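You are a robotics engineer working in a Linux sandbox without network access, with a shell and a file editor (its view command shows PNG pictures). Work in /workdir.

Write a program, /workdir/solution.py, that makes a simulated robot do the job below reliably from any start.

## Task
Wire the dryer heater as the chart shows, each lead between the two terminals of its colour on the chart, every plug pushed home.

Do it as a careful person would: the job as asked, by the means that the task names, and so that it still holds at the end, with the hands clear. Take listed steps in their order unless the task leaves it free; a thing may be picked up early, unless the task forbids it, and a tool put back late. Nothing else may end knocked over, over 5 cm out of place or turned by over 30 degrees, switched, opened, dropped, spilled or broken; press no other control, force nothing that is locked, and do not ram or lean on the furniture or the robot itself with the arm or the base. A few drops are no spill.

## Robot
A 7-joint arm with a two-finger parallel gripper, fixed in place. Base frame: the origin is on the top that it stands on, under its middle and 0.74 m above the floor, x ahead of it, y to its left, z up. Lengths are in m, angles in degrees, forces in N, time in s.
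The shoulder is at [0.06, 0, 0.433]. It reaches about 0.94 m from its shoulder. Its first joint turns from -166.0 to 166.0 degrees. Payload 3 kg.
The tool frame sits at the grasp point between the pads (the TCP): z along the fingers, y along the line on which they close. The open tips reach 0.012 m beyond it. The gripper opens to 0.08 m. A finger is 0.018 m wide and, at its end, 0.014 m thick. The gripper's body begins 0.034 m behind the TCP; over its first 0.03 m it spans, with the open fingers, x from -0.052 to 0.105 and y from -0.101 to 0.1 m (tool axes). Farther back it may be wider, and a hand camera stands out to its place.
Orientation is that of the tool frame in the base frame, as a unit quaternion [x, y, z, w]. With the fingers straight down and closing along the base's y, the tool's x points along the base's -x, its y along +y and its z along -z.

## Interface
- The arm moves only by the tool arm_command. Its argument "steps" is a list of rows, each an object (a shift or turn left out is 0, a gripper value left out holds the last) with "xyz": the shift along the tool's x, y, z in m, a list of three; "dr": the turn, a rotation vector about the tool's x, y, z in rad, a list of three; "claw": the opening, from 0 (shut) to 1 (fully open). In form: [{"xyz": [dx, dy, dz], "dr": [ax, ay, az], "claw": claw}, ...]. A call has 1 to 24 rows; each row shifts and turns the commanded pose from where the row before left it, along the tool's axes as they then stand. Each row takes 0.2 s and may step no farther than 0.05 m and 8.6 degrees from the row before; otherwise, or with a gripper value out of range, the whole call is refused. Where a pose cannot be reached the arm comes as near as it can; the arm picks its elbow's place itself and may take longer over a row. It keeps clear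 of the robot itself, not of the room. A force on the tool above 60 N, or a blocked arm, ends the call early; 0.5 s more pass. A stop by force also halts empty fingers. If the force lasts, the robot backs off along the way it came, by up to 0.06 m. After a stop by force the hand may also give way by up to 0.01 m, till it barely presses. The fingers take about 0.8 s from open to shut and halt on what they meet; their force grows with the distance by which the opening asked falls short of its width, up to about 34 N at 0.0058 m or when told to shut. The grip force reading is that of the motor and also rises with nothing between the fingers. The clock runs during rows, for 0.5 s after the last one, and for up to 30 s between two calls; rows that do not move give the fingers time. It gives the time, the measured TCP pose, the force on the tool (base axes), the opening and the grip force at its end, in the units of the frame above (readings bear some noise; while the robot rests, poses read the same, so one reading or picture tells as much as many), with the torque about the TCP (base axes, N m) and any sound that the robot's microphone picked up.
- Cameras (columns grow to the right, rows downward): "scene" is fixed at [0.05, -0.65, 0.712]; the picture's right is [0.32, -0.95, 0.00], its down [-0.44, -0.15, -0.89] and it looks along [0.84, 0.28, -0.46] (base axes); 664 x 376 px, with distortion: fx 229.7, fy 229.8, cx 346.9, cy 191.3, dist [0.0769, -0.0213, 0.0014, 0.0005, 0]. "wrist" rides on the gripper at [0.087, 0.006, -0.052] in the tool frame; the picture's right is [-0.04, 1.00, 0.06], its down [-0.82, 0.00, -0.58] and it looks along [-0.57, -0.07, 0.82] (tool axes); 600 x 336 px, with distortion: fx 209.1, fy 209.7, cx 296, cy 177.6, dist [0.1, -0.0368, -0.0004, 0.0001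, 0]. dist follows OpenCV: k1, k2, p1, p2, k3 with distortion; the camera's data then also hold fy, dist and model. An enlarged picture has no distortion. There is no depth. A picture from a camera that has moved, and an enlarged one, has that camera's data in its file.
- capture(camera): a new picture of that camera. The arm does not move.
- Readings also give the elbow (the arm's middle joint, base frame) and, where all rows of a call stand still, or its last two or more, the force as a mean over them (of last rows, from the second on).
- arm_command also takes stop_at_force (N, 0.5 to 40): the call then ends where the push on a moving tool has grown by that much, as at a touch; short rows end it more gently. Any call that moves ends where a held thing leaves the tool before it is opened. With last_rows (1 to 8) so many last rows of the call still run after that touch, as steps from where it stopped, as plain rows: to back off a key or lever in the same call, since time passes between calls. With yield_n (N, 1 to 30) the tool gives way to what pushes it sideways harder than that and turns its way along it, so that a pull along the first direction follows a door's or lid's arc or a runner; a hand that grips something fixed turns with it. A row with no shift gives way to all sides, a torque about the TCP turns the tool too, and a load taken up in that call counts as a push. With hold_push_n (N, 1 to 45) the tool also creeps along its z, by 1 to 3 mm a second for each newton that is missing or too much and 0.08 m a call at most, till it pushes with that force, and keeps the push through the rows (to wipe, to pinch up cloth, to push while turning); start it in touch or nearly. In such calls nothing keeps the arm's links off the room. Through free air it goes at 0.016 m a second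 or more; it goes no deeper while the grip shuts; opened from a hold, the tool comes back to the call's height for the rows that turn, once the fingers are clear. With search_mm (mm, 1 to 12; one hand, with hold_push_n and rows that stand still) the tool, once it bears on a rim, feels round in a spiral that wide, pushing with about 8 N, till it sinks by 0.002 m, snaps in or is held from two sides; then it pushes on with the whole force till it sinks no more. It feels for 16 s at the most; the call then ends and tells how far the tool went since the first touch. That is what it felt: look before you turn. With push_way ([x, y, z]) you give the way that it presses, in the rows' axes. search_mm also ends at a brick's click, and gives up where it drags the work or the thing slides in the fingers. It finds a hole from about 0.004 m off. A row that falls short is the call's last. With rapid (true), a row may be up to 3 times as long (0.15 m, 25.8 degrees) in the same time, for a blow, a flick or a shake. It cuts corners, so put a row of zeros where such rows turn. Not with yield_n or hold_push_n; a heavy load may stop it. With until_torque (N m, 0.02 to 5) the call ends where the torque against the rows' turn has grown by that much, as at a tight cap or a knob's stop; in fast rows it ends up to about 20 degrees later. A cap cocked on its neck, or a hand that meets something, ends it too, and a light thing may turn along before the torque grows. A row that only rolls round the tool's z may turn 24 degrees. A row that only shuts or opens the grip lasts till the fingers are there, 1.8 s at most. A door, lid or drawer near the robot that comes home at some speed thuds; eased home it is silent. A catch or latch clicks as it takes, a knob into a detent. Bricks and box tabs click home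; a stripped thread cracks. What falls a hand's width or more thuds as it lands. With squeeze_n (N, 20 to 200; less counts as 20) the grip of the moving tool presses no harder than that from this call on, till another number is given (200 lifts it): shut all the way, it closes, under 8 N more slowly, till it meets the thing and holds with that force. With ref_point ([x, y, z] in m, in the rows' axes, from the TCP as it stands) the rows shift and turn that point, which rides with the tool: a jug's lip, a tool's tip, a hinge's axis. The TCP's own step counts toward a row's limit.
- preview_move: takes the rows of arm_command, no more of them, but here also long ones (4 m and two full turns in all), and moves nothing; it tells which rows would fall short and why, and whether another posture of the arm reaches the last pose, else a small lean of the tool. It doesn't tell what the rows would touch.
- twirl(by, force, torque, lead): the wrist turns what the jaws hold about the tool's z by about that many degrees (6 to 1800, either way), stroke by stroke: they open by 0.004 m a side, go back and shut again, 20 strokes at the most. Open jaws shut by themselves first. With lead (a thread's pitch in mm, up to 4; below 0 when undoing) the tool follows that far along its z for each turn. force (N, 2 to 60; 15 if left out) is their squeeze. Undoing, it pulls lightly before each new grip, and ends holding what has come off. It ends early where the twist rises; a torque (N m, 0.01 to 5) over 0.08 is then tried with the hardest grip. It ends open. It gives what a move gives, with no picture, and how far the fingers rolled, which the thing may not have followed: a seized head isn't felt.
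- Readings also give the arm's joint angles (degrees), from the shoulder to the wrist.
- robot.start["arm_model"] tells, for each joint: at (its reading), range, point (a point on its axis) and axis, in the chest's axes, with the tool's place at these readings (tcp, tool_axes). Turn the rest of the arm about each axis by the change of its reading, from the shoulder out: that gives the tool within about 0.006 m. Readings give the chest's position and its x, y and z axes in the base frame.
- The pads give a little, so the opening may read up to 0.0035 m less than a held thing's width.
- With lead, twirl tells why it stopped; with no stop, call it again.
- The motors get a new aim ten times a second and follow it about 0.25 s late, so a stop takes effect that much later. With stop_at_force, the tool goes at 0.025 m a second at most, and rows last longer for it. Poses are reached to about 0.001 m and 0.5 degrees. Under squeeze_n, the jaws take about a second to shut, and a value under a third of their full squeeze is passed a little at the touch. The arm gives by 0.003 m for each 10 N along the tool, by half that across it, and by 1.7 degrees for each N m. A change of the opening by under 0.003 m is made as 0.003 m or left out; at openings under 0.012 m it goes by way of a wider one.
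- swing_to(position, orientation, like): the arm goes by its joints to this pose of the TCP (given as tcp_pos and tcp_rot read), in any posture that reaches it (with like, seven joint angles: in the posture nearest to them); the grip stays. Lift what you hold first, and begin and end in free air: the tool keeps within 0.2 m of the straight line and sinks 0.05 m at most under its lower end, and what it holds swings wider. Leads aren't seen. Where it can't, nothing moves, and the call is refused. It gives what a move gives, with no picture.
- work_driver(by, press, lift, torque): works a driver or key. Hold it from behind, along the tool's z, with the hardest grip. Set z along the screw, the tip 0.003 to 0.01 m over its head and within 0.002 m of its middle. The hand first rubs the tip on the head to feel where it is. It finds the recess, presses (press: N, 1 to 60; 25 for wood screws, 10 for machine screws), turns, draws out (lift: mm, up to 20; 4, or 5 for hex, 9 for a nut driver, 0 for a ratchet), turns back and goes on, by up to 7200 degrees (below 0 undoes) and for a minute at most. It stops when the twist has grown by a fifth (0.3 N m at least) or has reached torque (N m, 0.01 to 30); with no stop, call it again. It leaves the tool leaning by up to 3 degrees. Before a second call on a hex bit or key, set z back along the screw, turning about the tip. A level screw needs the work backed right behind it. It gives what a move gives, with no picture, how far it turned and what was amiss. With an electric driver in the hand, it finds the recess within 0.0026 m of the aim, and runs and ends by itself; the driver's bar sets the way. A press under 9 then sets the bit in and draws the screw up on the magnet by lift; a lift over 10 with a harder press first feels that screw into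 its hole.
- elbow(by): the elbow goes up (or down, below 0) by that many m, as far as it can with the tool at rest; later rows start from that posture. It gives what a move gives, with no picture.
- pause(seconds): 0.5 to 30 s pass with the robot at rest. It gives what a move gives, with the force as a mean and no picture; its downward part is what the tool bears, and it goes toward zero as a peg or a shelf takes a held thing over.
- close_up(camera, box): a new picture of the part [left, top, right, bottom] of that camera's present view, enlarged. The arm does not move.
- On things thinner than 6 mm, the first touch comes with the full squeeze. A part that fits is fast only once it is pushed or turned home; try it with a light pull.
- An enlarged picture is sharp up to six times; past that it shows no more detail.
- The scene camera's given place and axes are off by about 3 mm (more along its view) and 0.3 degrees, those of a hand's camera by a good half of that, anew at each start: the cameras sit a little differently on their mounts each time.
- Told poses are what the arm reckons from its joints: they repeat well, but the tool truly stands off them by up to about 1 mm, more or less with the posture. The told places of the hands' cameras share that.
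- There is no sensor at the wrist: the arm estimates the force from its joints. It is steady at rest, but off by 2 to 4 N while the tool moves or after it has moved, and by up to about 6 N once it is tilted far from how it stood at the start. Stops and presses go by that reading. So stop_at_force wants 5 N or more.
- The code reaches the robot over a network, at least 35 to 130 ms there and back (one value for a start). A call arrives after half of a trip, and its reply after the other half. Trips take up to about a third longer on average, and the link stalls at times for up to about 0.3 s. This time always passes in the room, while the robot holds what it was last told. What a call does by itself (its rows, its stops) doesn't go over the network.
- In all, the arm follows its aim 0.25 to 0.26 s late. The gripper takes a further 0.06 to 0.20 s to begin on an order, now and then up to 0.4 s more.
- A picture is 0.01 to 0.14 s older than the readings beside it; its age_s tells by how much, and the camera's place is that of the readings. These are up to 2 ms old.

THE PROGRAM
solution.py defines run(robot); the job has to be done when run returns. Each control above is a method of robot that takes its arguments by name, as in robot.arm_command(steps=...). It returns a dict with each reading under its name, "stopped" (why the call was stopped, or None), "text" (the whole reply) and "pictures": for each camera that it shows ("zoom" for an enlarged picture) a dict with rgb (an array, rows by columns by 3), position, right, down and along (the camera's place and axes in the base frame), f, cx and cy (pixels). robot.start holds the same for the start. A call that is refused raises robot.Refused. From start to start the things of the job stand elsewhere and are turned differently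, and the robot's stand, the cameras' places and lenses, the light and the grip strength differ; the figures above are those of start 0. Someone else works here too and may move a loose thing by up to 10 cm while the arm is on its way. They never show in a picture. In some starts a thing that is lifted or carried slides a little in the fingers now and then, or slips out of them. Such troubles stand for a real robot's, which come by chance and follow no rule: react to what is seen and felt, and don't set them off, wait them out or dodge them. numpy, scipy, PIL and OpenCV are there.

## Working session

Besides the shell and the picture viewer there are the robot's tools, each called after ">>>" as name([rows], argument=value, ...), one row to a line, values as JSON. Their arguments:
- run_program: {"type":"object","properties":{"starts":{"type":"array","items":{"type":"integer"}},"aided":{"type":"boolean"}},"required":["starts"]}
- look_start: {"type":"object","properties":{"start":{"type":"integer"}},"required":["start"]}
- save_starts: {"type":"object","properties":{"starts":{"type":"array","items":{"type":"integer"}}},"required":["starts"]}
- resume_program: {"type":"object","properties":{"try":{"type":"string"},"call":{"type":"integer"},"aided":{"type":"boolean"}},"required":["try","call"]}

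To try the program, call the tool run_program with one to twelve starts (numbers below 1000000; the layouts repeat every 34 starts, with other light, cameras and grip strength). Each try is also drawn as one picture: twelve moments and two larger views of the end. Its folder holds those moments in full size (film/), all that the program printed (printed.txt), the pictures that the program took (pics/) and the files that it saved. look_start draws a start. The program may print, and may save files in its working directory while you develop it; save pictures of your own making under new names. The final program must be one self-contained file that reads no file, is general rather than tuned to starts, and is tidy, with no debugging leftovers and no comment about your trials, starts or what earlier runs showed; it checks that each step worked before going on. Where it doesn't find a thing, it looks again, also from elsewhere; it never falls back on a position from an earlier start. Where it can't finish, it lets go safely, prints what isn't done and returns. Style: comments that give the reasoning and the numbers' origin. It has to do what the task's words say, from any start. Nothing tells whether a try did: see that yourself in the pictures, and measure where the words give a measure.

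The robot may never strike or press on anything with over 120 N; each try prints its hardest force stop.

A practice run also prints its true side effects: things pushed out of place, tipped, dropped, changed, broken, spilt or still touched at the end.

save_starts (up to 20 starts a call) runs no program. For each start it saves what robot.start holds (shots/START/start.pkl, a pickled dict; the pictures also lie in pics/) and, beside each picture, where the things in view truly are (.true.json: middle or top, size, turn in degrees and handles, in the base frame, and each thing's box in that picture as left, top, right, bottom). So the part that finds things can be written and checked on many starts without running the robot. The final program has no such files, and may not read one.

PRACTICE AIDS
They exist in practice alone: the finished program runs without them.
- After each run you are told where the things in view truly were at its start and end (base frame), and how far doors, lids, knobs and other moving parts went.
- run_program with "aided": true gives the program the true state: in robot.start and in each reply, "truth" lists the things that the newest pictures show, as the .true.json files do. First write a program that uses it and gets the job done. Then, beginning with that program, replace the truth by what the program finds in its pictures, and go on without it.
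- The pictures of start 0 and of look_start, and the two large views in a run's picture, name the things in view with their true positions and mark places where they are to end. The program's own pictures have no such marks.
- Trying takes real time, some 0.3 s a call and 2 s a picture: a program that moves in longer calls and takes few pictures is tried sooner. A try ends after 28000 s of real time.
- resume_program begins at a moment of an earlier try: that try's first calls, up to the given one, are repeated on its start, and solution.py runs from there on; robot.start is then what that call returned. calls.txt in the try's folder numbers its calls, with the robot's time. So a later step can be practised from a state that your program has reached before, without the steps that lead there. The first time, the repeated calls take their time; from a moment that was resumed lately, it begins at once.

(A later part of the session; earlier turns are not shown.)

```bash
cd /workdir; cat dev/p3_find.py dev/p4_see.py
```

```text
# ---------------------------------------------------------------- the heater

HOVER = 0.125       # TCP height over the bench at which the fingers clear the heater's lid
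CARRY = 0.08        # the same for the blocks and the plugs in them


class Heater:
    """Its frame; the colour that each socket is to get (`chart`); those filled (`seated`)."""

    def __init__(self, origin, yaw, scale=1.0):
        self.origin, self.yaw, self.scale = np.asarray(origin, float), yaw, scale
        self.inward = heading(yaw)
        self.right = np.cross(self.inward, UP)
        self.axes = np.array([self.right, self.inward, UP])
        self.level = self.origin[2]
        self.chart, self.seated = [], set()

    def at(self, x, y, z):
        return self.origin + np.array([x, y, z]) @ self.axes

    def local(self, points):
        return (points - self.origin) @ self.axes.T

    def box(self, *spans):
        return self.origin + corners(spans) @ self.axes

    def socket(self, index):
        return self.at(SOCKET_X[index] * self.scale, 0, SOCKET_Z * self.scale)

    def over(self, place, height=HOVER):
        return np.array([place[0], place[1], self.level + height])

    def open_sockets(self, colour):
        return [k for k in range(8) if self.chart[k] == colour and k not in self.seated]

    def wanted(self):
        """How many plugs of each colour are still loose."""
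        return Counter(self.chart[k] for k in range(8) if k not in self.seated)

    def anchor(self, colour):
        """Where the cord leaves the plug that is already in, if one is."""
        for index in self.seated:
            if self.chart[index] == colour:
                return self.socket(index) - self.inward * (BARREL + BOOT) * self.scale
        return None

    def solids(self):
        """Boxes in the heater's frame: the row of blocks, the body, the seated plugs."""
        boxes = [[(-0.158, 0.158), (0, 0.02), (0.027, 0.056)],
                 [(-0.17, 0.17), (0.02, 0.095), (0, HEATER_TOP + MM)]]
        boxes += [[(SOCKET_X[k] - 0.007, SOCKET_X[k] + 0.007), (-BARREL - BOOT, 0),
                   (SOCKET_Z - 0.006, SOCKET_Z + 0.006)] for k in self.seated]
        return np.array(boxes) * self.scale

    def fixtures(self):
        """What must not be taken for a loose lead in a picture."""
        return [self.box(*box) for box in self.solids()] + [corners(PLATE), FOOT]

    def room(self, place, axes):
        """The hand's least distance from the heater, the chart behind it and the robot's plate."""
        hand = place + HAND @ axes.T
        local = self.local(hand)
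        # The hand comes from above, so it cannot get under anything either.
        gaps = [box_gap(local, [x, y, (-1, z[1])]) for x, y, z in self.solids()]
        return min(*gaps, 0.085 - local[:, 1].max(), box_gap(hand, [*PLATE[:2], (-1, 1)]))


def lid_cues(rgb):
    """Brightness and yellowness, as logarithms, so that light and colour cast only shift them."""
    log = np.log(smooth(rgb, 0.6) + 12)
    return log[..., 0] + log[..., 1], log[..., 1] - log[..., 2]


def lid_pattern(cell):
    """The heater's lid (336 x 72 mm): grey, with a lettered white strip and a yellow plate."""
    lid = np.full((72, 336, 3), 135, np.float32)
    lid[1:30] = 215
    lid[41:66, 224:319] = 190, 170, 65
    for middle, half in zip(BLOCK_X / MM + 168, (20, 30, 16, 35)):
        lid[20:29, int(middle - half):int(middle + half)] = 140
    for middle in SOCKET_X / MM + 168:
        lid[3:18, int(middle - 4):int(middle + 5)] = 110
    size = round(336 * MM / cell), round(72 * MM / cell)
    return lid_cues(cv2.resize(lid, size, interpolation=cv2.INTER_AREA))


def match_lid(view, middle, reach, yaws, cell, scales=(1.02,)):
    """The best likeness (-1 to 1) of the lid within `reach` of `middle`, and the heater there."""
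    pattern = lid_pattern(cell)
    window = np.full(pattern[0].shape, 1 / pattern[0].size, np.float32)
    best = -1.0, None
    for yaw, scale in itertools.product(yaws, scales):
        frame = Heater([middle[0], middle[1], -5 * MM], yaw, scale)
        xs = np.arange(-reach - 0.168, reach + 0.168, cell) * scale
        ys = np.arange(-reach - 0.036, reach + 0.036, cell) * scale
        rgb, seen = view.sample(lattice(frame.at(0, 0, HEATER_TOP * scale),
                                        frame.right, xs, frame.inward, ys))
        score = sum(cv2.matchTemplate(cue, wanted, cv2.TM_CCOEFF_NORMED)
                    for cue, wanted in zip(lid_cues(rgb), pattern)) / 2
        score[cv2.matchTemplate(seen.astype(np.float32), window, cv2.TM_CCORR) < 0.8] = -1
        row, column = np.unravel_index(score.argmax(), score.shape)
        if score[row, column] > best[0]:
            # The lid's front edge lies 22 mm behind the sockets.
            origin = frame.at(xs[column] + (168 * MM - cell / 2) * scale,
                              ys[row] - (22 * MM + cell / 2) * scale, 0)
            best = float(score[row, column]), Heater(origin, yaw, scale)
    return best


def ring_score(grey, cell):
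    """High where a dark hole (radius 1.7 mm) lies within a brighter metal ring (2.3 mm)."""
    steps = np.arange(-round(3 * MM / cell), round(3 * MM / cell) + 1) * cell
    radius = np.hypot(steps, steps[:, None])
    quarter = (np.arctan2(steps[:, None], steps) // (np.pi / 2)) % 4
    log = np.log(grey + 15)

    def mean(where):
        return cv2.filter2D(log, -1, where.astype(np.float32) / where.sum())

    ring = (radius > 1.9 * MM) & (radius < 2.7 * MM)
    return np.min([mean(ring & (quarter == q)) for q in range(4)], 0) - mean(radius < 1.3 * MM)


def find_ring(view, heater, expected, reach):
    """The middle of the socket near `expected`, in the plane of the blocks' faces, or None."""
    cell = 0.25 * MM
    steps = np.arange(-reach - 3 * MM, reach + 3 * MM, cell)
    points = lattice(expected, heater.right, steps, UP, steps)
    rgb, seen = view.sample(points)
    score = ring_score(rgb.mean(-1), cell) * ndimage.minimum_filter(seen, 21, mode="constant")
    peak = np.unravel_index(score.argmax(), score.shape)
    if score[peak] < 0.2:
        return None
    # The true middle is the point about which the picture is most nearly round.
    angles = np.radians(np.arange(0, 360, 15))[:, None]
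    spokes = (np.arange(0.4, 3.5, 0.3)[:, None, None] * MM
              * (np.cos(angles) * heater.right + np.sin(angles) * UP))
    plane = np.array([heater.right, UP]) * MM

    def unevenness(offset):
        grey = view.sample(points[peak] + offset @ plane + spokes)[0].mean(-1)
        return grey.var(1).mean() / (grey.var() + 1e-6)

    fit = minimize(unevenness, [0, 0], method="Nelder-Mead", options={
        "initial_simplex": [[0, 0], [0.3, 0], [0, 0.3]], "xatol": 0.02, "fatol": 0.01})
    return points[peak] + fit.x @ plane if fit.fun < 0.4 else None


def find_rings(view, heater):
    """The sockets of a roughly known heater in one picture: {index: point on its line of sight}."""
    cell = 0.5 * MM
    xs, zs = np.arange(-0.19, 0.19, cell), np.arange(-0.035, 0.035, cell)
    middle = heater.at(0, 0, SOCKET_Z * heater.scale)
    rgb, seen = view.sample(lattice(middle, heater.right, xs, UP, zs))
    score = np.clip(ring_score(rgb.mean(-1), cell), 0, 0.5) * seen
    score = cv2.dilate(score, np.ones((7, 7), np.uint8))
    best, found = 0, None
    for scale, slope in itertools.product(np.arange(0.9, 1.16, 0.01), np.arange(-0.05, 0.051, 0.01)):
        # The row as a whole is sought within 22 mm (44 cells), so that no letter passes for a hole.
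        x, z = SOCKET_X * scale, SOCKET_X * slope
        cells = zip(np.searchsorted(zs, z), np.searchsorted(xs, x))
        total = sum(score[r - 44:r + 45, c - 44:c + 45] for r, c in cells)
        if total.max() > best:
            best = total.max()
            row, column = np.argwhere(total == best).mean(0)
            found = x + (column - 44) * cell, z + (row - 44) * cell
    rings = {index: find_ring(view, heater, middle + x * heater.right + z * UP, 4 * MM)
             for index, (x, z) in enumerate(zip(*found))} if found else {}
    return {index: ring for index, ring in rings.items() if ring is not None}


def fit_heater(rough, sightings):
    """The heater whose sockets lie on these lines of sight (index, camera, point); and the misfit."""
    def posed(x):
        return Heater(rough.origin + x[:3] * MM, rough.yaw + x[3], rough.scale + x[4] / 100)

    def misses(x):
        heater = posed(x)
        return np.concatenate([np.cross(heater.socket(index) - camera, unit(point - camera)) / MM
                               for index, camera, point in sightings])

    fit = least_squares(misses, np.zeros(5), loss="soft_l1", f_scale=0.5)
    return posed(fit.x), np.median(np.linalg.norm(fit.fun.reshape(-1, 3), axis=1)) * MM

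# ---------------------------------------------------------------- the chart and the leads

COLOURS = ("black", "red", "yellow", "blue")


def ramp(value, low, high):
    return np.clip((value - low) / (high - low), 0, 1)


def disc(radius):
    return cv2.getStructuringElement(cv2.MORPH_ELLIPSE, (2 * radius + 1,) * 2)


def colour_shares(rgb, seen):
    """How far (0 to 1) each millimetre cell of a flat map has each of the COLOURS."""
    # The bench's colour is the median over 52 mm, and ratios to it cancel light and colour cast.
    # What is not in sight is chequered black and white, which leaves a median as it is.
    chequer = 255 * (np.indices(seen.shape) // 4).sum(0) % 510
    small = np.where(seen[..., None], rgb, chequer[..., None])[2::4, 2::4].astype(np.uint8)
    bench = cv2.resize(cv2.medianBlur(small, 13), seen.shape[::-1]).astype(np.float32)
    r, g, b = np.moveaxis((rgb + 10) / (bench + 10), -1, 0)
    light = (r + g) / 2

    def share(contrast, least):
        # An edge lies at half of the contrast nearby, or of the least that such a lead has.
        return ramp(contrast / np.maximum(cv2.dilate(contrast, disc(3)), least), 0.35, 0.6)

    red = share(r - g, 0.45) * ramp(g / r, 0.8, 0.7)
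    blue = np.maximum(share(b - r, 0.7), ramp(b / r, 2.0, 2.5)) * ramp(r - 0.3 * (b - r), 0.85, 0.65)
    # The bench may be as yellow as the lead, which still stands out from the shade around it.
    ridge = cv2.morphologyEx(light, cv2.MORPH_TOPHAT, disc(10))
    yellow = np.maximum(share(ridge, 0.27), ramp(light - b, 0.25, 0.4))
    yellow *= ramp(light - b / 4, 0.7, 0.75) * ramp(light - b, -0.2, -0.1) * (1 - red)
    # Shade keeps the bench's warm tint; black plastic is neutral even in its highlights.
    black = ramp(light - 0.7 * (b - r), 0.56, 0.4) * ramp(light, 0.8, 0.7) * (1 - np.maximum(red, blue))
    # Closing fills the highlight, up to 4 mm wide, that runs along a barrel.
    shares = np.stack([black, red, yellow, blue], -1) * seen[..., None]
    return cv2.morphologyEx(shares, cv2.MORPH_CLOSE, disc(2))


def read_chart(view, heater):
    """The colour (an index into COLOURS) of each of the eight terminals, or None.

    The chart draws the terminals as dots in a line, in pairs like the sockets and in their order.
    """
    # Ink is what a spot lacks of the paper's red, green and blue; glare weakens all three alike.
    rgb = smooth(view.rgb, 0.7) + 10
    ink = 1 - rgb / cv2.morphologyEx(smooth(rgb, 1.5), cv2.MORPH_CLOSE, disc(15))
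    inks = unit([(1, 1, 1), (0.2, 1, 1), (0, 0.2, 1), (1, 0.7, 0.1)])
    strength = ink.max(-1) * view.clear
    inked = strength > np.maximum(0.55 * cv2.dilate(strength, disc(3)), 0.12)
    depth = smooth(ndimage.distance_transform_edt(inked), 1)
    dots = [(depth[row, column], column, row, np.argmax(inks @ ink[row, column]))
            for row, column in np.argwhere((depth > 2.2) & (depth == ndimage.maximum_filter(depth, 13)))]
    rightward = np.diff(view.project([heater.at(-0.1, 0.2, 0.15), heater.at(0.1, 0.2, 0.15)]), axis=0)[0]
    dots = np.array(sorted(dots, reverse=True)[:150]).reshape(-1, 4)
    size, places, colours = dots[:, 0], dots[:, 1:3], dots[:, 3].astype(int)
    for first, last in itertools.permutations(range(len(dots)), 2):
        line = places[last] - places[first]
        if line @ unit(rightward) <= 0.6 * np.linalg.norm(line):
            continue
        along = (places - places[first]) @ line / (line @ line)
        off = np.linalg.norm(places - places[first] - along[:, None] * line, axis=1)
        # Letters and the drawn wires are less than half as thick as the dots.
        usual = size[first] + along * (size[last] - size[first])
        row = np.flatnonzero((abs(along - 0.5) < 0.51) & (off < 0.6 * usual)
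                             & (abs(size - usual) < 0.3 * usual))
        row = row[np.argsort(along[row])]
        if sorted(colours[row]) == [0, 0, 1, 1, 2, 2, 3, 3]:
            gaps = np.diff(along[row])
            if (gaps[1::2] > np.maximum(gaps[:-1:2], gaps[2::2])).all() and gaps.max() < 0.25:
                return colours[row].tolist()
    return None


class Plug:
    """`middle` is the middle of the barrel; `axis` points along the pin; `score` is up to 1."""

    def __init__(self, colour, middle, axis, score=0.0):
        self.colour, self.middle, self.axis, self.score = colour, middle, axis, score
        self.cord = []

    def bend(self):
        """The leads keep their U shape: up to 1 if it bends to this plug's right, to -1 if left."""
        return np.clip(sum(yaw - self.cord[0][1] for _, yaw in self.cord[:45]) / 2000, -1, 1)


def sight_plug(view, rough, reach, turns):
    """The barrel near `rough` in one close view, in the plane through it that faces the camera.

    Its two sides are sharp edges a diameter apart, whatever the colours, highlights and shadows.
    """
    cell = 0.2 * MM
    along, across = (np.arange(-half - reach, half + reach, cell) for half in (BARREL, 2 * PLUG_RADIUS))
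    length, radius = round(BARREL / cell) | 1, round(PLUG_RADIUS / cell)
    inside = (abs(across) <= reach)[:, None] & (abs(along) <= reach)
    side = unit(np.cross(rough.axis, rough.middle - view.place))
    steps = np.arange(-50, 51) * MM
    own = colour_shares(*view.sample(lattice(rough.middle, rough.axis, steps, side, steps)))[..., rough.colour]
    best = Plug(rough.colour, rough.middle, rough.axis)
    for turn in np.radians(turns):
        axis, normal = (np.cos(turn) * a + np.sin(turn) * b for a, b in ((rough.axis, side), (side, -rough.axis)))
        points = lattice(rough.middle, axis, along, normal, across)
        rgb, seen = view.sample(points)
        root = cv2.blur(np.sqrt(rgb), (7, 1))
        step = np.linalg.norm(np.roll(root, 1, 0) - np.roll(root, -1, 0), axis=-1)
        step = np.maximum(step - cv2.blur(step, (1, 9)), 0)
        edge = cv2.blur(cv2.blur(step / (step + 0.3) * seen, (length, 1)), (25, 1))
        # The radius varies by some percent; the weaker side counts most.
        sides = np.max([np.sqrt(np.abs(np.roll(edge, a, 0) * np.roll(edge, -b, 0)))
                        for a in range(radius - 2, radius + 3) for b in (a, a + 1)], axis=0)
        cells = ((points - rough.middle) @ np.transpose([rough.axis, side]) - steps[0]) / MM
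        colour = cv2.remap(own, cells.astype(np.float32), None, cv2.INTER_LINEAR)
        colour = cv2.blur(colour, (length, 2 * radius + 1))
        score = sides * (0.3 + 0.7 * ramp(colour, 0, 0.7)) * inside
        peak = np.unravel_index(score.argmax(), score.shape)
        if score[peak] > best.score:
            best = Plug(rough.colour, points[peak], axis, float(score[peak]))
    return best


def fit_plug(plug, views):
    """The plug in space: each of two views gives a plane that holds its axis."""
    for reach, turns in ((12 * MM, np.arange(-21, 22, 1.5)), (3 * MM, np.arange(-2, 2.1, 0.4))):
        seen = [sight_plug(view, plug, reach, turns) for view in views]
        if not all(s.score for s in seen):
            return Plug(plug.colour, plug.middle, plug.axis)
        rays = [unit(s.middle - view.place) for s, view in zip(seen, views)]
        normals = [unit(np.cross(s.axis, ray)) for s, ray in zip(seen, rays)]
        axis = unit(np.cross(*normals))
        # The place along the axis is seen less sharply, so it has a tenth of the weight.
        planes = np.vstack([normals, 0.1 * np.cross(normals, rays)])
        middle = np.linalg.lstsq(planes, (planes * ([s.middle for s in seen] * 2)).sum(1), rcond=None)[0]
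        plug = Plug(plug.colour, middle, axis * np.sign(axis @ plug.axis), min(s.score for s in seen))
    return plug


class Bench:
    """The bench as seen from above, in millimetre cells of the heater's frame."""

    XS, YS = np.arange(-640, 640) * MM, np.arange(-400, 120) * MM

    def __init__(self, heater, front=None):
        self.heater, self.front, self.camera = heater, front, None
        self.points = lattice(heater.at(0, 0, PLUG_RADIUS), heater.right, self.XS,
                              heater.inward, self.YS)
        self.shares = np.zeros(self.points.shape[:2] + (len(COLOURS),), np.float32)
        self.seen = np.zeros(self.points.shape[:2], bool)
        self.edges = np.zeros(self.points.shape[:2], np.float32)
        self.leads = self.shares > 0

    def add(self, view):
        rgb, seen = view.sample(self.points)
        root = np.sqrt(rgb)
        self.camera = view.place
        if self.front is None:
            # The bench's front edge runs along the heater, and the floor beyond it is darker.
            rows = np.median(root[:, abs(self.XS) < 0.15].mean(-1), axis=1)
            drop = (rows[8:] - rows[:-8]) * (self.YS[4:-4] < -0.17)
            self.front = self.YS[4 + drop.argmax()] if drop.max() > 1 else self.YS[0]
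        seen &= (self.YS > self.front + 3 * MM)[:, None]
        step = np.linalg.norm(cv2.morphologyEx(root, cv2.MORPH_GRADIENT, disc(1)), axis=-1)
        shares = colour_shares(rgb, seen)
        fresh = seen & ~self.seen
        self.shares[fresh], self.edges[fresh] = shares[fresh], ramp(step[fresh], 0.7, 2.2)
        self.seen |= seen
        # Leads, unlike patches of light and shade, have sharp edges.
        self.leads = self.shares * cv2.dilate(self.edges, disc(2))[..., None] > 0.5
        # The dark seam along a coloured lead is no black one.
        self.leads[..., 0] &= cv2.dilate(self.leads[..., 1:].any(-1).astype(np.uint8), disc(3)) == 0

    def drop_specks(self):
        """A plug's shadow, or a lit patch between shadows, is under 45 mm long; a lead is not."""
        for lead in np.moveaxis(self.leads, -1, 0):
            # Growing by 5 mm joins a cord's pieces where another one crosses it.
            labels, _ = ndimage.label(cv2.dilate(lead.astype(np.uint8), disc(5)))
            for label, box in enumerate(ndimage.find_objects(labels), 1):
                if np.hypot(*np.subtract(lead[box].shape, 10)) < 45:
                    lead[box] &= labels[box] != label

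    def cells(self, points):
        x, y, _ = np.moveaxis(self.heater.local(points), -1, 0)
        return (np.clip(np.rint((y - self.YS[0]) / MM).astype(int), 0, len(self.YS) - 1),
                np.clip(np.rint((x - self.XS[0]) / MM).astype(int), 0, len(self.XS) - 1))

    def behind(self, points):
        """The spots of the map against which points over the bench are seen."""
        rays = points - self.camera
        return self.camera + rays * (self.points[0, 0, 2] - self.camera[2]) / rays[..., 2:]

    def may_hold(self, points):
        """For points over the bench: which colours of lead show there; whether they are seen."""
        cells = self.cells(self.behind(points))
        return self.leads[cells], self.seen[cells][..., None]

    def plugs(self, colour):
        """The loose plugs of a colour, the clearest first."""
        own = self.shares[..., colour]
        # Blurred by 3 mm a cord keeps half of its colour, a barrel nine tenths.
        middles = self.points[::2, ::2][smooth(own, 3)[::2, ::2] > 0.55]
        # Another lead that lies across a plug speaks neither for it nor against it.
        maybe = np.maximum(own, 0.7 * self.shares.max(-1))
        scores = []
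        axes = [heading(yaw) for yaw in range(0, 360, 6)]
        for axis in axes:
            def shade(layer, along, across):
                offsets = lattice(0, axis, along, np.cross(UP, axis), across) * MM * self.heater.scale
                return layer[self.cells(middles[:, None, None] + offsets)]

            # A highlight along one side makes a barrel look narrower.
            barrel = np.mean([shade(maybe, range(-10, 11, 4), (-half, half)).min(1)
                              for half in (3, 4)], axis=(0, 2))
            flanks = shade(own, range(-10, 11, 4), (-9, -7, 7, 9)).mean((1, 2))
            front = shade(own, (17, 20), (-5, -3.5, 3.5, 5)).mean((1, 2))
            beyond_pin = shade(own, (29, 33, 37), (-3, 0, 3)).max(1).mean(1)
            boot = shade(maybe, (-15, -18, -21, -24), (-1, 1)).mean((1, 2))
            cord = shade(maybe, (-29, -33, -37), (-4, -2, 0, 2, 4)).max(1).mean(1)
            sides = np.minimum(*(shade(self.edges, range(-10, 11, 4), side * np.arange(5, 8)).max(1).mean(1)
                                 for side in (-1, 1)))
            shape = barrel * (2 + boot + cord) / 4 - 0.3 * flanks - 0.5 * front - 0.15 * beyond_pin
            mine = ramp(shade(own, range(-10, 11, 4), (-3, 0, 3)).mean((1, 2)), 0.2, 0.6)
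            scores.append(shape * mine * (0.3 + 0.7 * sides))
        scores, found = np.array(scores), []
        while scores.size and scores.max() > 0.5:
            turn, best = np.unravel_index(scores.argmax(), scores.shape)
            plug = Plug(colour, middles[best], axes[turn], scores.max())
            rear = plug.middle - plug.axis * (BARREL / 2 + BOOT)
            plug.cord = self.trace(colour, rear, yaw_of(plug.axis))
            found.append(plug)
            along = (middles - middles[best]) @ axes[turn]
            across = (middles - middles[best]) @ np.cross(UP, axes[turn])
            scores[:, (abs(along) < 24 * MM) & (abs(across) < 9 * MM)] = 0
        return found

    def trace(self, colour, point, yaw):
        """A cord from a plug's rear on, each 5 mm as far as it is seen: (point, yaw toward it)."""
        own = smooth(np.maximum(self.shares[..., colour], 0.4 * self.shares.max(-1)), 1)
        turns, path = np.arange(-33, 34, 3), []
        while len(path) < 75:
            ways = np.array([-heading(yaw + turn) for turn in turns])
            ahead = own[self.cells(point + np.arange(3, 14, 2)[:, None, None] * MM * ways)].mean(0)
            best = np.argmax(ahead - 0.002 * abs(turns))
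            if ahead[best] < 0.42:
                break
            point, yaw = point + 5 * MM * ways[best], yaw + turns[best]
            path.append((point, yaw))
        return path

    def hidden_plugs(self, colour):
        """Where the cord from a seated plug leads: a guess for when its other plug is not seen."""
        anchor = self.heater.anchor(colour)
        path = [] if anchor is None else self.trace(colour, self.behind(anchor), self.heater.yaw)
        if len(path) < 20:
            return []
        end, yaw = path[-1]
        plug = Plug(colour, end - heading(yaw) * max(CORD - 5 * MM * len(path), 0), -heading(yaw))
        plug.cord = [(point, yaw + 180) for point, yaw in reversed(path)]
        return [plug]
```

```bash
cd /workdir; cat dev/p5_job.py dev/p6_plan.py
```

```text
# ---------------------------------------------------------------- measuring before the work

def find_heater(arm, robot):
    """Candidates for the heater, the likeliest first: from the start's pictures, then from above."""
    def search(view):
        return match_lid(view, arm.place, 0.6, range(0, 360, 4), 6 * MM)

    # The lid's likeness is over 0.7 where it is in full view; other things stay below.
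    found = [search(View(robot.start["pictures"]["scene"])),
             search(arm.as_view(robot.start["pictures"]["wrist"]))]
    ahead = yaw_of(arm.place - SHOULDER)
    for turn, good in ((None, 0.8), (0, 0.72), (35, 0.72), (-35, 0.72), (70, 0.65), (-70, 0), (0, 0)):
        if turn is not None:
            spot = SHOULDER * [1, 1, 0] + heading(ahead + turn) * 0.42
            arm.travel(*arm.looking_pose(spot, ahead + turn, 85, 0.46))
            arm.settle()
            found.append(search(arm.picture()))
        found.sort(key=lambda candidate: candidate[0])
        dbg('lid', [round(c[0], 2) for c in found])
        if found[-1][0] > good:
            yield found.pop()[1]


def measure_heater(arm, heater):
    """The heater to half a millimetre, from its sockets; None if they are not where expected."""
    def measure(looks, find):
        sightings = []
        for pose, xs in looks:
            if arm.travel(*pose):
                arm.settle()
                keep('rings', 0)
                view = arm.close_up(heater.box(xs, (0,), (0.02, 0.06)))
                rings = find(view)
                dbg('rings', [k for k in rings if rings[k] is not None])
                sightings += [(index, view.place, ring) for index, ring in rings.items() if ring is not None]
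        # More than eight sightings cannot all come from one place.
        if len(sightings) < 11:
            return None
        fitted, misfit = fit_heater(heater, sightings)
        dbg('heater', fitted.origin, round(fitted.yaw, 2), round(fitted.scale, 4), misfit)
        keep('h', (fitted.origin, fitted.yaw, fitted.scale))
        return fitted if misfit < 2 * MM and abs(fitted.scale - 1) < 0.15 else None

    heater = measure([(arm.looking_pose(heater.at(0.02 * side, 0, SOCKET_Z), heater.yaw + 25 * side, 50, 0.27),
                       (-0.18, 0.18)) for side in (-1, 0, 1)], lambda view: find_rings(view, heater))
    if heater is None:
        return None
    # The arm's own error changes with its posture, so the hand now stands as it will to plug in.
    return measure([((heater.at(x, -0.06, 0.08), tool_axes(heater.yaw)), (x - 0.07, x + 0.07))
                    for x in np.linspace(0.125, -0.125, 6)],
                   lambda view: {index: find_ring(view, heater, heater.socket(index), 6 * MM) for index in range(8)})


def look_at_chart(arm, heater):
    """The chart's colours, once two readings agree."""
    readings = []
    for x, dip, reach in ((0, 25, 0.36), (0, 30, 0.32), (-0.12, 28, 0.3), (0.12, 28, 0.3),
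                          (0, 20, 0.5), (-0.2, 22, 0.36), (0.2, 22, 0.36)):
        # It stands behind the heater. Aiming over its middle keeps the fingertips off the dots.
        arm.travel(*arm.looking_pose(heater.at(x, 0.26, 0.17), heater.yaw, dip, 0.44))
        arm.settle()
        keep('chart', 0)
        colours = read_chart(arm.close_up(heater.box((x - reach, x + reach), (0.2,), (0.05, 0.25))), heater)
        dbg('chart', colours)
        if colours and colours in readings:
            return colours
        readings.append(colours)
    raise Stuck("the chart could not be read")


# ---------------------------------------------------------------- choosing the next move

GRIP_BEHIND = 2.5 * MM      # from the barrel's middle, so that the pads stay off the socket's block
# A springy cord lets its free plug rest this far to the side of the seated one. Nearer, the plug
# is pushed up to the heater and under its own cord; farther off, it is drawn along.
SPREAD = 0.12, 0.19
CLEARLY = 0.7               # a plug in plain view scores over this; shadows and crossings do not


class Hold:
    """A way to take a lead at `point`: by the plug, or `distance` down its cord.

    `way` is the yaw toward the pin there. The hand faces `skew` off that, backward if near 180.
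    """

    def __init__(self, plug, point, way, distance, skew, lean):
        self.plug, self.point, self.way, self.distance = plug, point, way, distance
        self.skew, self.lean, self.yaw = skew, lean, way + skew
        self.axes = tool_axes(self.yaw, lean)
        self.slant = wrap(2 * skew) / 2
        self.direct = distance == 0 and abs(skew) < 90
        # Shutting pads turn a skew plug straight; the opening leaves 3.5 mm on each side of it.
        slant = np.radians(abs(self.slant))
        self.opening = 2 * (PAD_HALF * np.tan(slant) + PLUG_RADIUS / np.cos(slant) + 3.5 * MM)
        self.cost = self.clutter = self.tries = 0

    def place(self, level):
        """The TCP with the fingertips at this height, over the hold."""
        lean = np.radians(self.lean)
        depth = FINGER_TIP * np.cos(lean) + PAD_HALF * abs(np.sin(lean))
        place = self.point - heading(self.yaw) * (depth - PLUG_RADIUS) * np.tan(lean)
        return np.array([place[0], place[1], level + depth])


def plug_holds(plug):
    return [Hold(plug, plug.middle - plug.axis * GRIP_BEHIND, yaw_of(plug.axis), 0, skew + back, lean)
            for skew in range(-30, 31, 10) for back in (0, 180) for lean in (0, 10, -10)]


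def cord_holds(plug):
    """Holds on the half of the cord that is nearer to this plug."""
    holds = []
    for count, (point, way) in enumerate(plug.cord[::2]):
        distance = np.linalg.norm(plug.cord[0][0] - plug.middle) + 0.01 * count
        if 0.03 < distance < CORD / 2:
            holds += [Hold(plug, point, way, distance, skew + back, lean)
                      for skew in (0, -20, 20, -40, 40) for back in (0, 180) for lean in (0, 12, -20)]
    return holds


class Planner:
    """Surveys the bench and weighs the moves. A cost of 1 is about the trouble of an extra move."""

    def __init__(self, arm, heater):
        self.arm, self.heater = arm, heater
        self.bench = Bench(heater)
        self.plugs, self.clearances, self.tried = [], [], []
        self.sides = itertools.cycle([(-0.18, -0.15), (0.18, -0.15), (0, -0.26)])

    def look_down(self, x, y):
        """The bench and the loose plugs as seen from over (x, y) before the heater."""
        arm, heater = self.arm, self.heater
        # With this lean the fingers are seen against the heater and hide none of the bench.
        axes = tool_axes(heater.yaw, -25)
        place = heater.at(x, y, 0.39) - axes @ arm.camera_place
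        # The arm is at ease from 0.3 to 0.65 m before its shoulder.
        place += heading(yaw_of(place - SHOULDER)) * (np.clip(reach_of(place), 0.3, 0.65) - reach_of(place))
        arm.travel(place, axes)
        arm.settle()
        bench, wanted = Bench(heater, self.bench.front), heater.wanted()
        side = np.sign(heater.local(SHOULDER)[0])
        for middle in (x, x + 0.3 * side, x - 0.3 * side):
            keep('survey', (middle - x, sorted(heater.seated)))
            view = arm.close_up(heater.box((middle - 0.17, middle + 0.17), (-0.3, 0.04), (0,)))
            bench.add(view.hide(heater.fixtures()))
            plugs = [plug for colour in wanted for plug in bench.plugs(colour)[:wanted[colour]]]
            if sum(plug.score > CLEARLY for plug in plugs) == sum(wanted.values()):
                break
        plugs += [plug for colour in wanted for plug in bench.hidden_plugs(colour)]
        dbg('SURVEY', *[f'{COLOURS[p.colour][:3]}{(heater.local(p.middle)[:2] / MM).round()}{wrap(yaw_of(p.axis) - heater.yaw):.0f}/{p.score:.2f}' for p in plugs], 'front', round(bench.front, 3))
        return bench, plugs

    def survey(self):
        """Looks from above, and from one side too if some lead shows no plug clearly."""
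        self.bench, self.plugs = self.look_down(0, -0.15)
        if set(self.heater.wanted()) - {plug.colour for plug in self.plugs if plug.score > CLEARLY}:
            self.bench, self.plugs = max((self.bench, self.plugs), self.look_down(*next(self.sides)),
                                         key=lambda look: sum(plug.score + 0.1 for plug in look[1]))
        self.bench.drop_specks()
        others = [np.delete(self.bench.leads, colour, -1).any(-1) for colour in range(len(COLOURS))]
        self.clearances = [ndimage.distance_transform_edt(~leads) * MM for leads in others]

    def clutter(self, hold, maps):
        """How much cord (1: one right across a finger) is where the fingers come down and shut."""
        heater = self.heater
        reach = hold.opening / 2 + FINGER_THICK
        across = np.arange(-reach, reach, 2 * MM)
        offsets = lattice(0, heading(hold.yaw), np.arange(-10, 11, 2) * MM, hold.axes[:, 1], across)
        points = np.array([heater.over(hold.point, z) + offsets for z in np.arange(3, 44, 5) * MM])
        # A cord can only be where each view that sees the place shows its colour.
        shown, seen = map(np.array, zip(*(bench.may_hold(points) for bench in maps)))
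        cords = shown.any(0) & (shown | ~seen).all(0)
        # What the survey shows along the line of the hold is the thing to be held.
        aside = abs((maps[0].behind(points) - maps[0].behind(hold.point)) @ heading(hold.way + 90))
        cords[0] &= aside[0, ..., None] > (CORD_RADIUS if hold.distance else PLUG_RADIUS) + 2.5 * MM
        cords[1:, ..., hold.plug.colour] &= aside[1:] > PLUG_RADIUS + 4 * MM
        between = (abs(across) < hold.opening / 2 + 3 * MM)[:, None]
        lying = cords[0].any(-1) * np.where(between, 2, 0.5)
        # A wired lead's cord hangs in the air; between the fingers it would catch above the pads.
        wired = sorted({heater.chart[index] for index in heater.seated})
        hanging = cords[1:][..., wired].any((0, -1)) * np.where(between, 1.5, 0.2)
        # A finger that lands on another plug stays too high to grip.
        barrels = np.array([plug.middle + plug.axis * along * MM - hold.point for plug in self.plugs
                            for along in (-14, -7, 0, 7) if plug.score and plug is not hold.plug])
        apart = abs(barrels.reshape(-1, 3) @ tool_axes(hold.yaw)[:, :2]) - (PAD_HALF, reach)
        return (lying + hanging).sum() / 15 + 2.5 * (apart.max(1) < PLUG_RADIUS + 2 * MM).any()

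    def rate(self, holds, maps):
        """The holds for which the hand has room, the best first."""
        rated = []
        for hold in holds:
            place = hold.place(self.heater.level)
            room = self.heater.room(place, hold.axes)
            if room < 4 * MM or not 0.15 < reach_of(place) < 0.76:
                continue
            hold.clutter = self.clutter(hold, maps)
            hold.cost = (0.35 * (hold.slant / 30) ** 2 + abs(hold.lean) / 100
                         + 0.4 * (wrap(hold.yaw - self.heater.yaw) / 180) ** 2
                         + 0.4 * ramp(room, 12 * MM, 4 * MM) + 0.8 * hold.clutter
                         + (not hold.direct) + 5 * hold.distance + 2 * max(0.8 - hold.plug.score, 0))
            # A lead that still lies where it was tried before calls for another hold.
            for earlier in self.tried:
                if earlier.plug.colour == hold.plug.colour and np.linalg.norm(earlier.point - hold.point) < 0.015:
                    hold.tries += 1
                    hold.cost += 0.7 + 0.7 * (abs(wrap(earlier.yaw - hold.yaw)) < 8)
            rated.append(hold)
        return sorted(rated, key=lambda hold: hold.cost)

    def mate(self, plug):
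        """The x and y of the lead's other end, and its side: 1 if to this plug's right, or -1."""
        right = np.cross(plug.axis, UP)
        mate = self.heater.anchor(plug.colour)
        if mate is None:
            mate = next((other.middle for other in self.plugs
                         if other.colour == plug.colour and other is not plug),
                        plug.middle + right * plug.bend() * 0.055)
        leaning = plug.bend() + np.clip((mate - plug.middle) @ right / 0.03, -0.5, 0.5)
        return *self.heater.local(mate)[:2], 1 if leaning > 0 else -1

    def awkward(self, colour, x, y):
        """The cost of a plug's lying there: near other cords, near the heater, or out of reach."""
        spot = self.heater.at(x, y, 0)
        return (1.5 * ramp(self.clearances[colour][self.bench.cells(spot)], 0.055, 0.015)
                + ramp(y, -0.15, -0.08) * (abs(x) < 0.23)
                + 1.5 * ramp(abs(reach_of(spot) - 0.48), 0.2, 0.28))

    def buries(self, colour, plug):
        """Whether this lead, once wired, would keep the hand from a plug of another lead."""
        heater = self.heater
        x, y, _ = heater.local(plug.middle)
        ends, own = (SOCKET_X[np.equal(heater.chart, c)] * heater.scale for c in (colour, plug.colour))
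        x = np.clip(x, own[0] - SPREAD[1], own[1] + SPREAD[1])
        # Its cord hangs in a loop up to 0.19 m long; the fingers need 0.03 m beside that, and the
        # hand's body, 0.1 m to each side, must stay behind its plugs.
        loop = np.ptp(ends) / 2 * np.sqrt(ramp(y, -0.2, -0.05)) + 0.03
        return y > -0.21 and abs(x - ends.mean()) < loop or y > -0.052 and abs(x - ends).min() < 0.11

    def socket_for(self, plug):
        """What plugging it in now costs the other plugs; the best socket; the x to go by way of."""
        heater = self.heater
        sockets = heater.open_sockets(plug.colour)
        if len(sockets) == 1:
            # A lead that is begun is finished first, unless that is very troublesome.
            return -3, sockets[0], []
        # The fewest plugs that get buried in any order of the leads that begins with this one.
        rest = {other.colour for other in self.plugs} - {plug.colour}
        buried = min(sum(self.buries(earlier, other) for other in self.plugs
                         for earlier, later in itertools.combinations((plug.colour, *order), 2)
                         if other.colour == later) for order in itertools.permutations(rest))
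        x, y, side = self.mate(plug)
        options = []
        for index in sockets:
            offset = x - SOCKET_X[index] * heater.scale
            crossed = side * offset < -0.03
            way = -side if crossed else side
            pushed = np.clip(way * offset, *SPREAD) - way * offset
            behind = np.clip(np.clip(y, -0.15, -0.09), y - abs(pushed), y + abs(pushed))
            # Spread first by a detour, the lead pushes its free plug aside instead of ahead.
            detour = [np.clip(x - way * SPREAD[1], -0.19, 0.19)] if pushed > 0 else []
            options.append((buried + 1.5 * crossed + 12 * max(pushed, 0) + abs(pushed)
                            + self.awkward(plug.colour, x + way * pushed, behind), index, detour))
        return min(options)

    def spots(self, plug):
        """Where a plug could be laid to be taken anew, the best first: (cost, x, y, its yaw)."""
        heater, spots = self.heater, []
        mate_x, mate_y, side = self.mate(plug)
        anchored = heater.anchor(plug.colour) is not None
        # A loose lead reaches 0.16 m behind its plugs, and only its bend may pass the bench's edge.
        least_y = min(max(self.bench.front + (0.07 if anchored else 0.14), -0.2), -0.08)
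        for x, y in itertools.product(np.arange(-0.3, 0.301, 0.015), np.arange(least_y, -0.07, 0.01)):
            spread = side * (mate_x - x)
            if anchored:
                # It springs round to point away from the cord's bend, 0.13 m behind the other plug.
                yaw = yaw_of([y - mate_y + 0.13, 0.7 * (mate_x - x)])
                unrest = abs(np.clip(abs(spread), *SPREAD) - abs(spread))
            else:
                yaw, unrest = 0, max(0.07 - spread, 0)
            cost = (self.awkward(plug.colour, x, y) + 1.5 * ramp(unrest, 0, 0.1)
                    + 2 * np.linalg.norm(heater.at(x, y, 0) - plug.middle)
                    + (wrap(heater.yaw + yaw - yaw_of(plug.axis)) / 120) ** 2)
            spots.append((cost, x, y, heater.yaw + yaw))
        return sorted(spots)

    def destination(self, hold):
        """Where to carry a hold so that its plug comes to lie well; None if nowhere is safe."""
        heater, plug = self.heater, hold.plug
        anchor = heater.anchor(plug.colour)
        for (_, x, y, yaw), twist in itertools.product(self.spots(plug)[:150], (0, -30, 30, -60, 60)):
            spot, turn = heater.at(x, y, PLUG_RADIUS), yaw + twist - yaw_of(plug.axis)
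            point = spot + Rotation.from_rotvec(UP * np.radians(turn)).apply(hold.point - plug.middle)
            # The cord bends before the plug follows; a taut cord would pull the other plug out.
            point += unit(spot - plug.middle) * 0.25 * hold.distance
            if (np.linalg.norm(spot - plug.middle) < 0.03 + 0.2 * hold.distance
                    or heater.local(point)[1] < self.bench.front + 0.025
                    or not 0.22 < reach_of(point) < 0.72
                    or anchor is not None and np.linalg.norm(point - anchor) > CORD - 0.02 - hold.distance):
                continue
            goal = Hold(plug, point, hold.way + turn, hold.distance, hold.skew - hold.slant, hold.lean)
            if heater.room(goal.place(heater.level), goal.axes) > 8 * MM:
                return goal
        return None

    def choose(self):
        """The best hold on any loose lead that the arm can take up, or None."""
        arm, heater = self.arm, self.heater
        holds = []
        for plug in self.plugs:
            sequel = self.socket_for(plug)[0]
            options = cord_holds(plug) + (plug_holds(plug) if plug.score else [])
            for hold in self.rate(options, [self.bench]):
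                hold.cost += sequel
                holds.append(hold)
        best = None
        for hold in sorted(holds, key=lambda hold: hold.cost)[:400]:
            if best is not None and hold.cost >= best.cost:
                break
            down = hold.place(heater.level)
            poses = [(heater.over(down), hold.axes), (down, hold.axes)]
            _, strain = arm.kinematics.posture(poses, arm.joints)
            hold.cost += max(strain - 4, 0) / 15
            if (strain < 30 and (best is None or hold.cost < best.cost)
                    and (hold.direct or self.destination(hold))
                    and "no clear posture" not in arm.shortfall(poses)):
                best = hold
        return best
```

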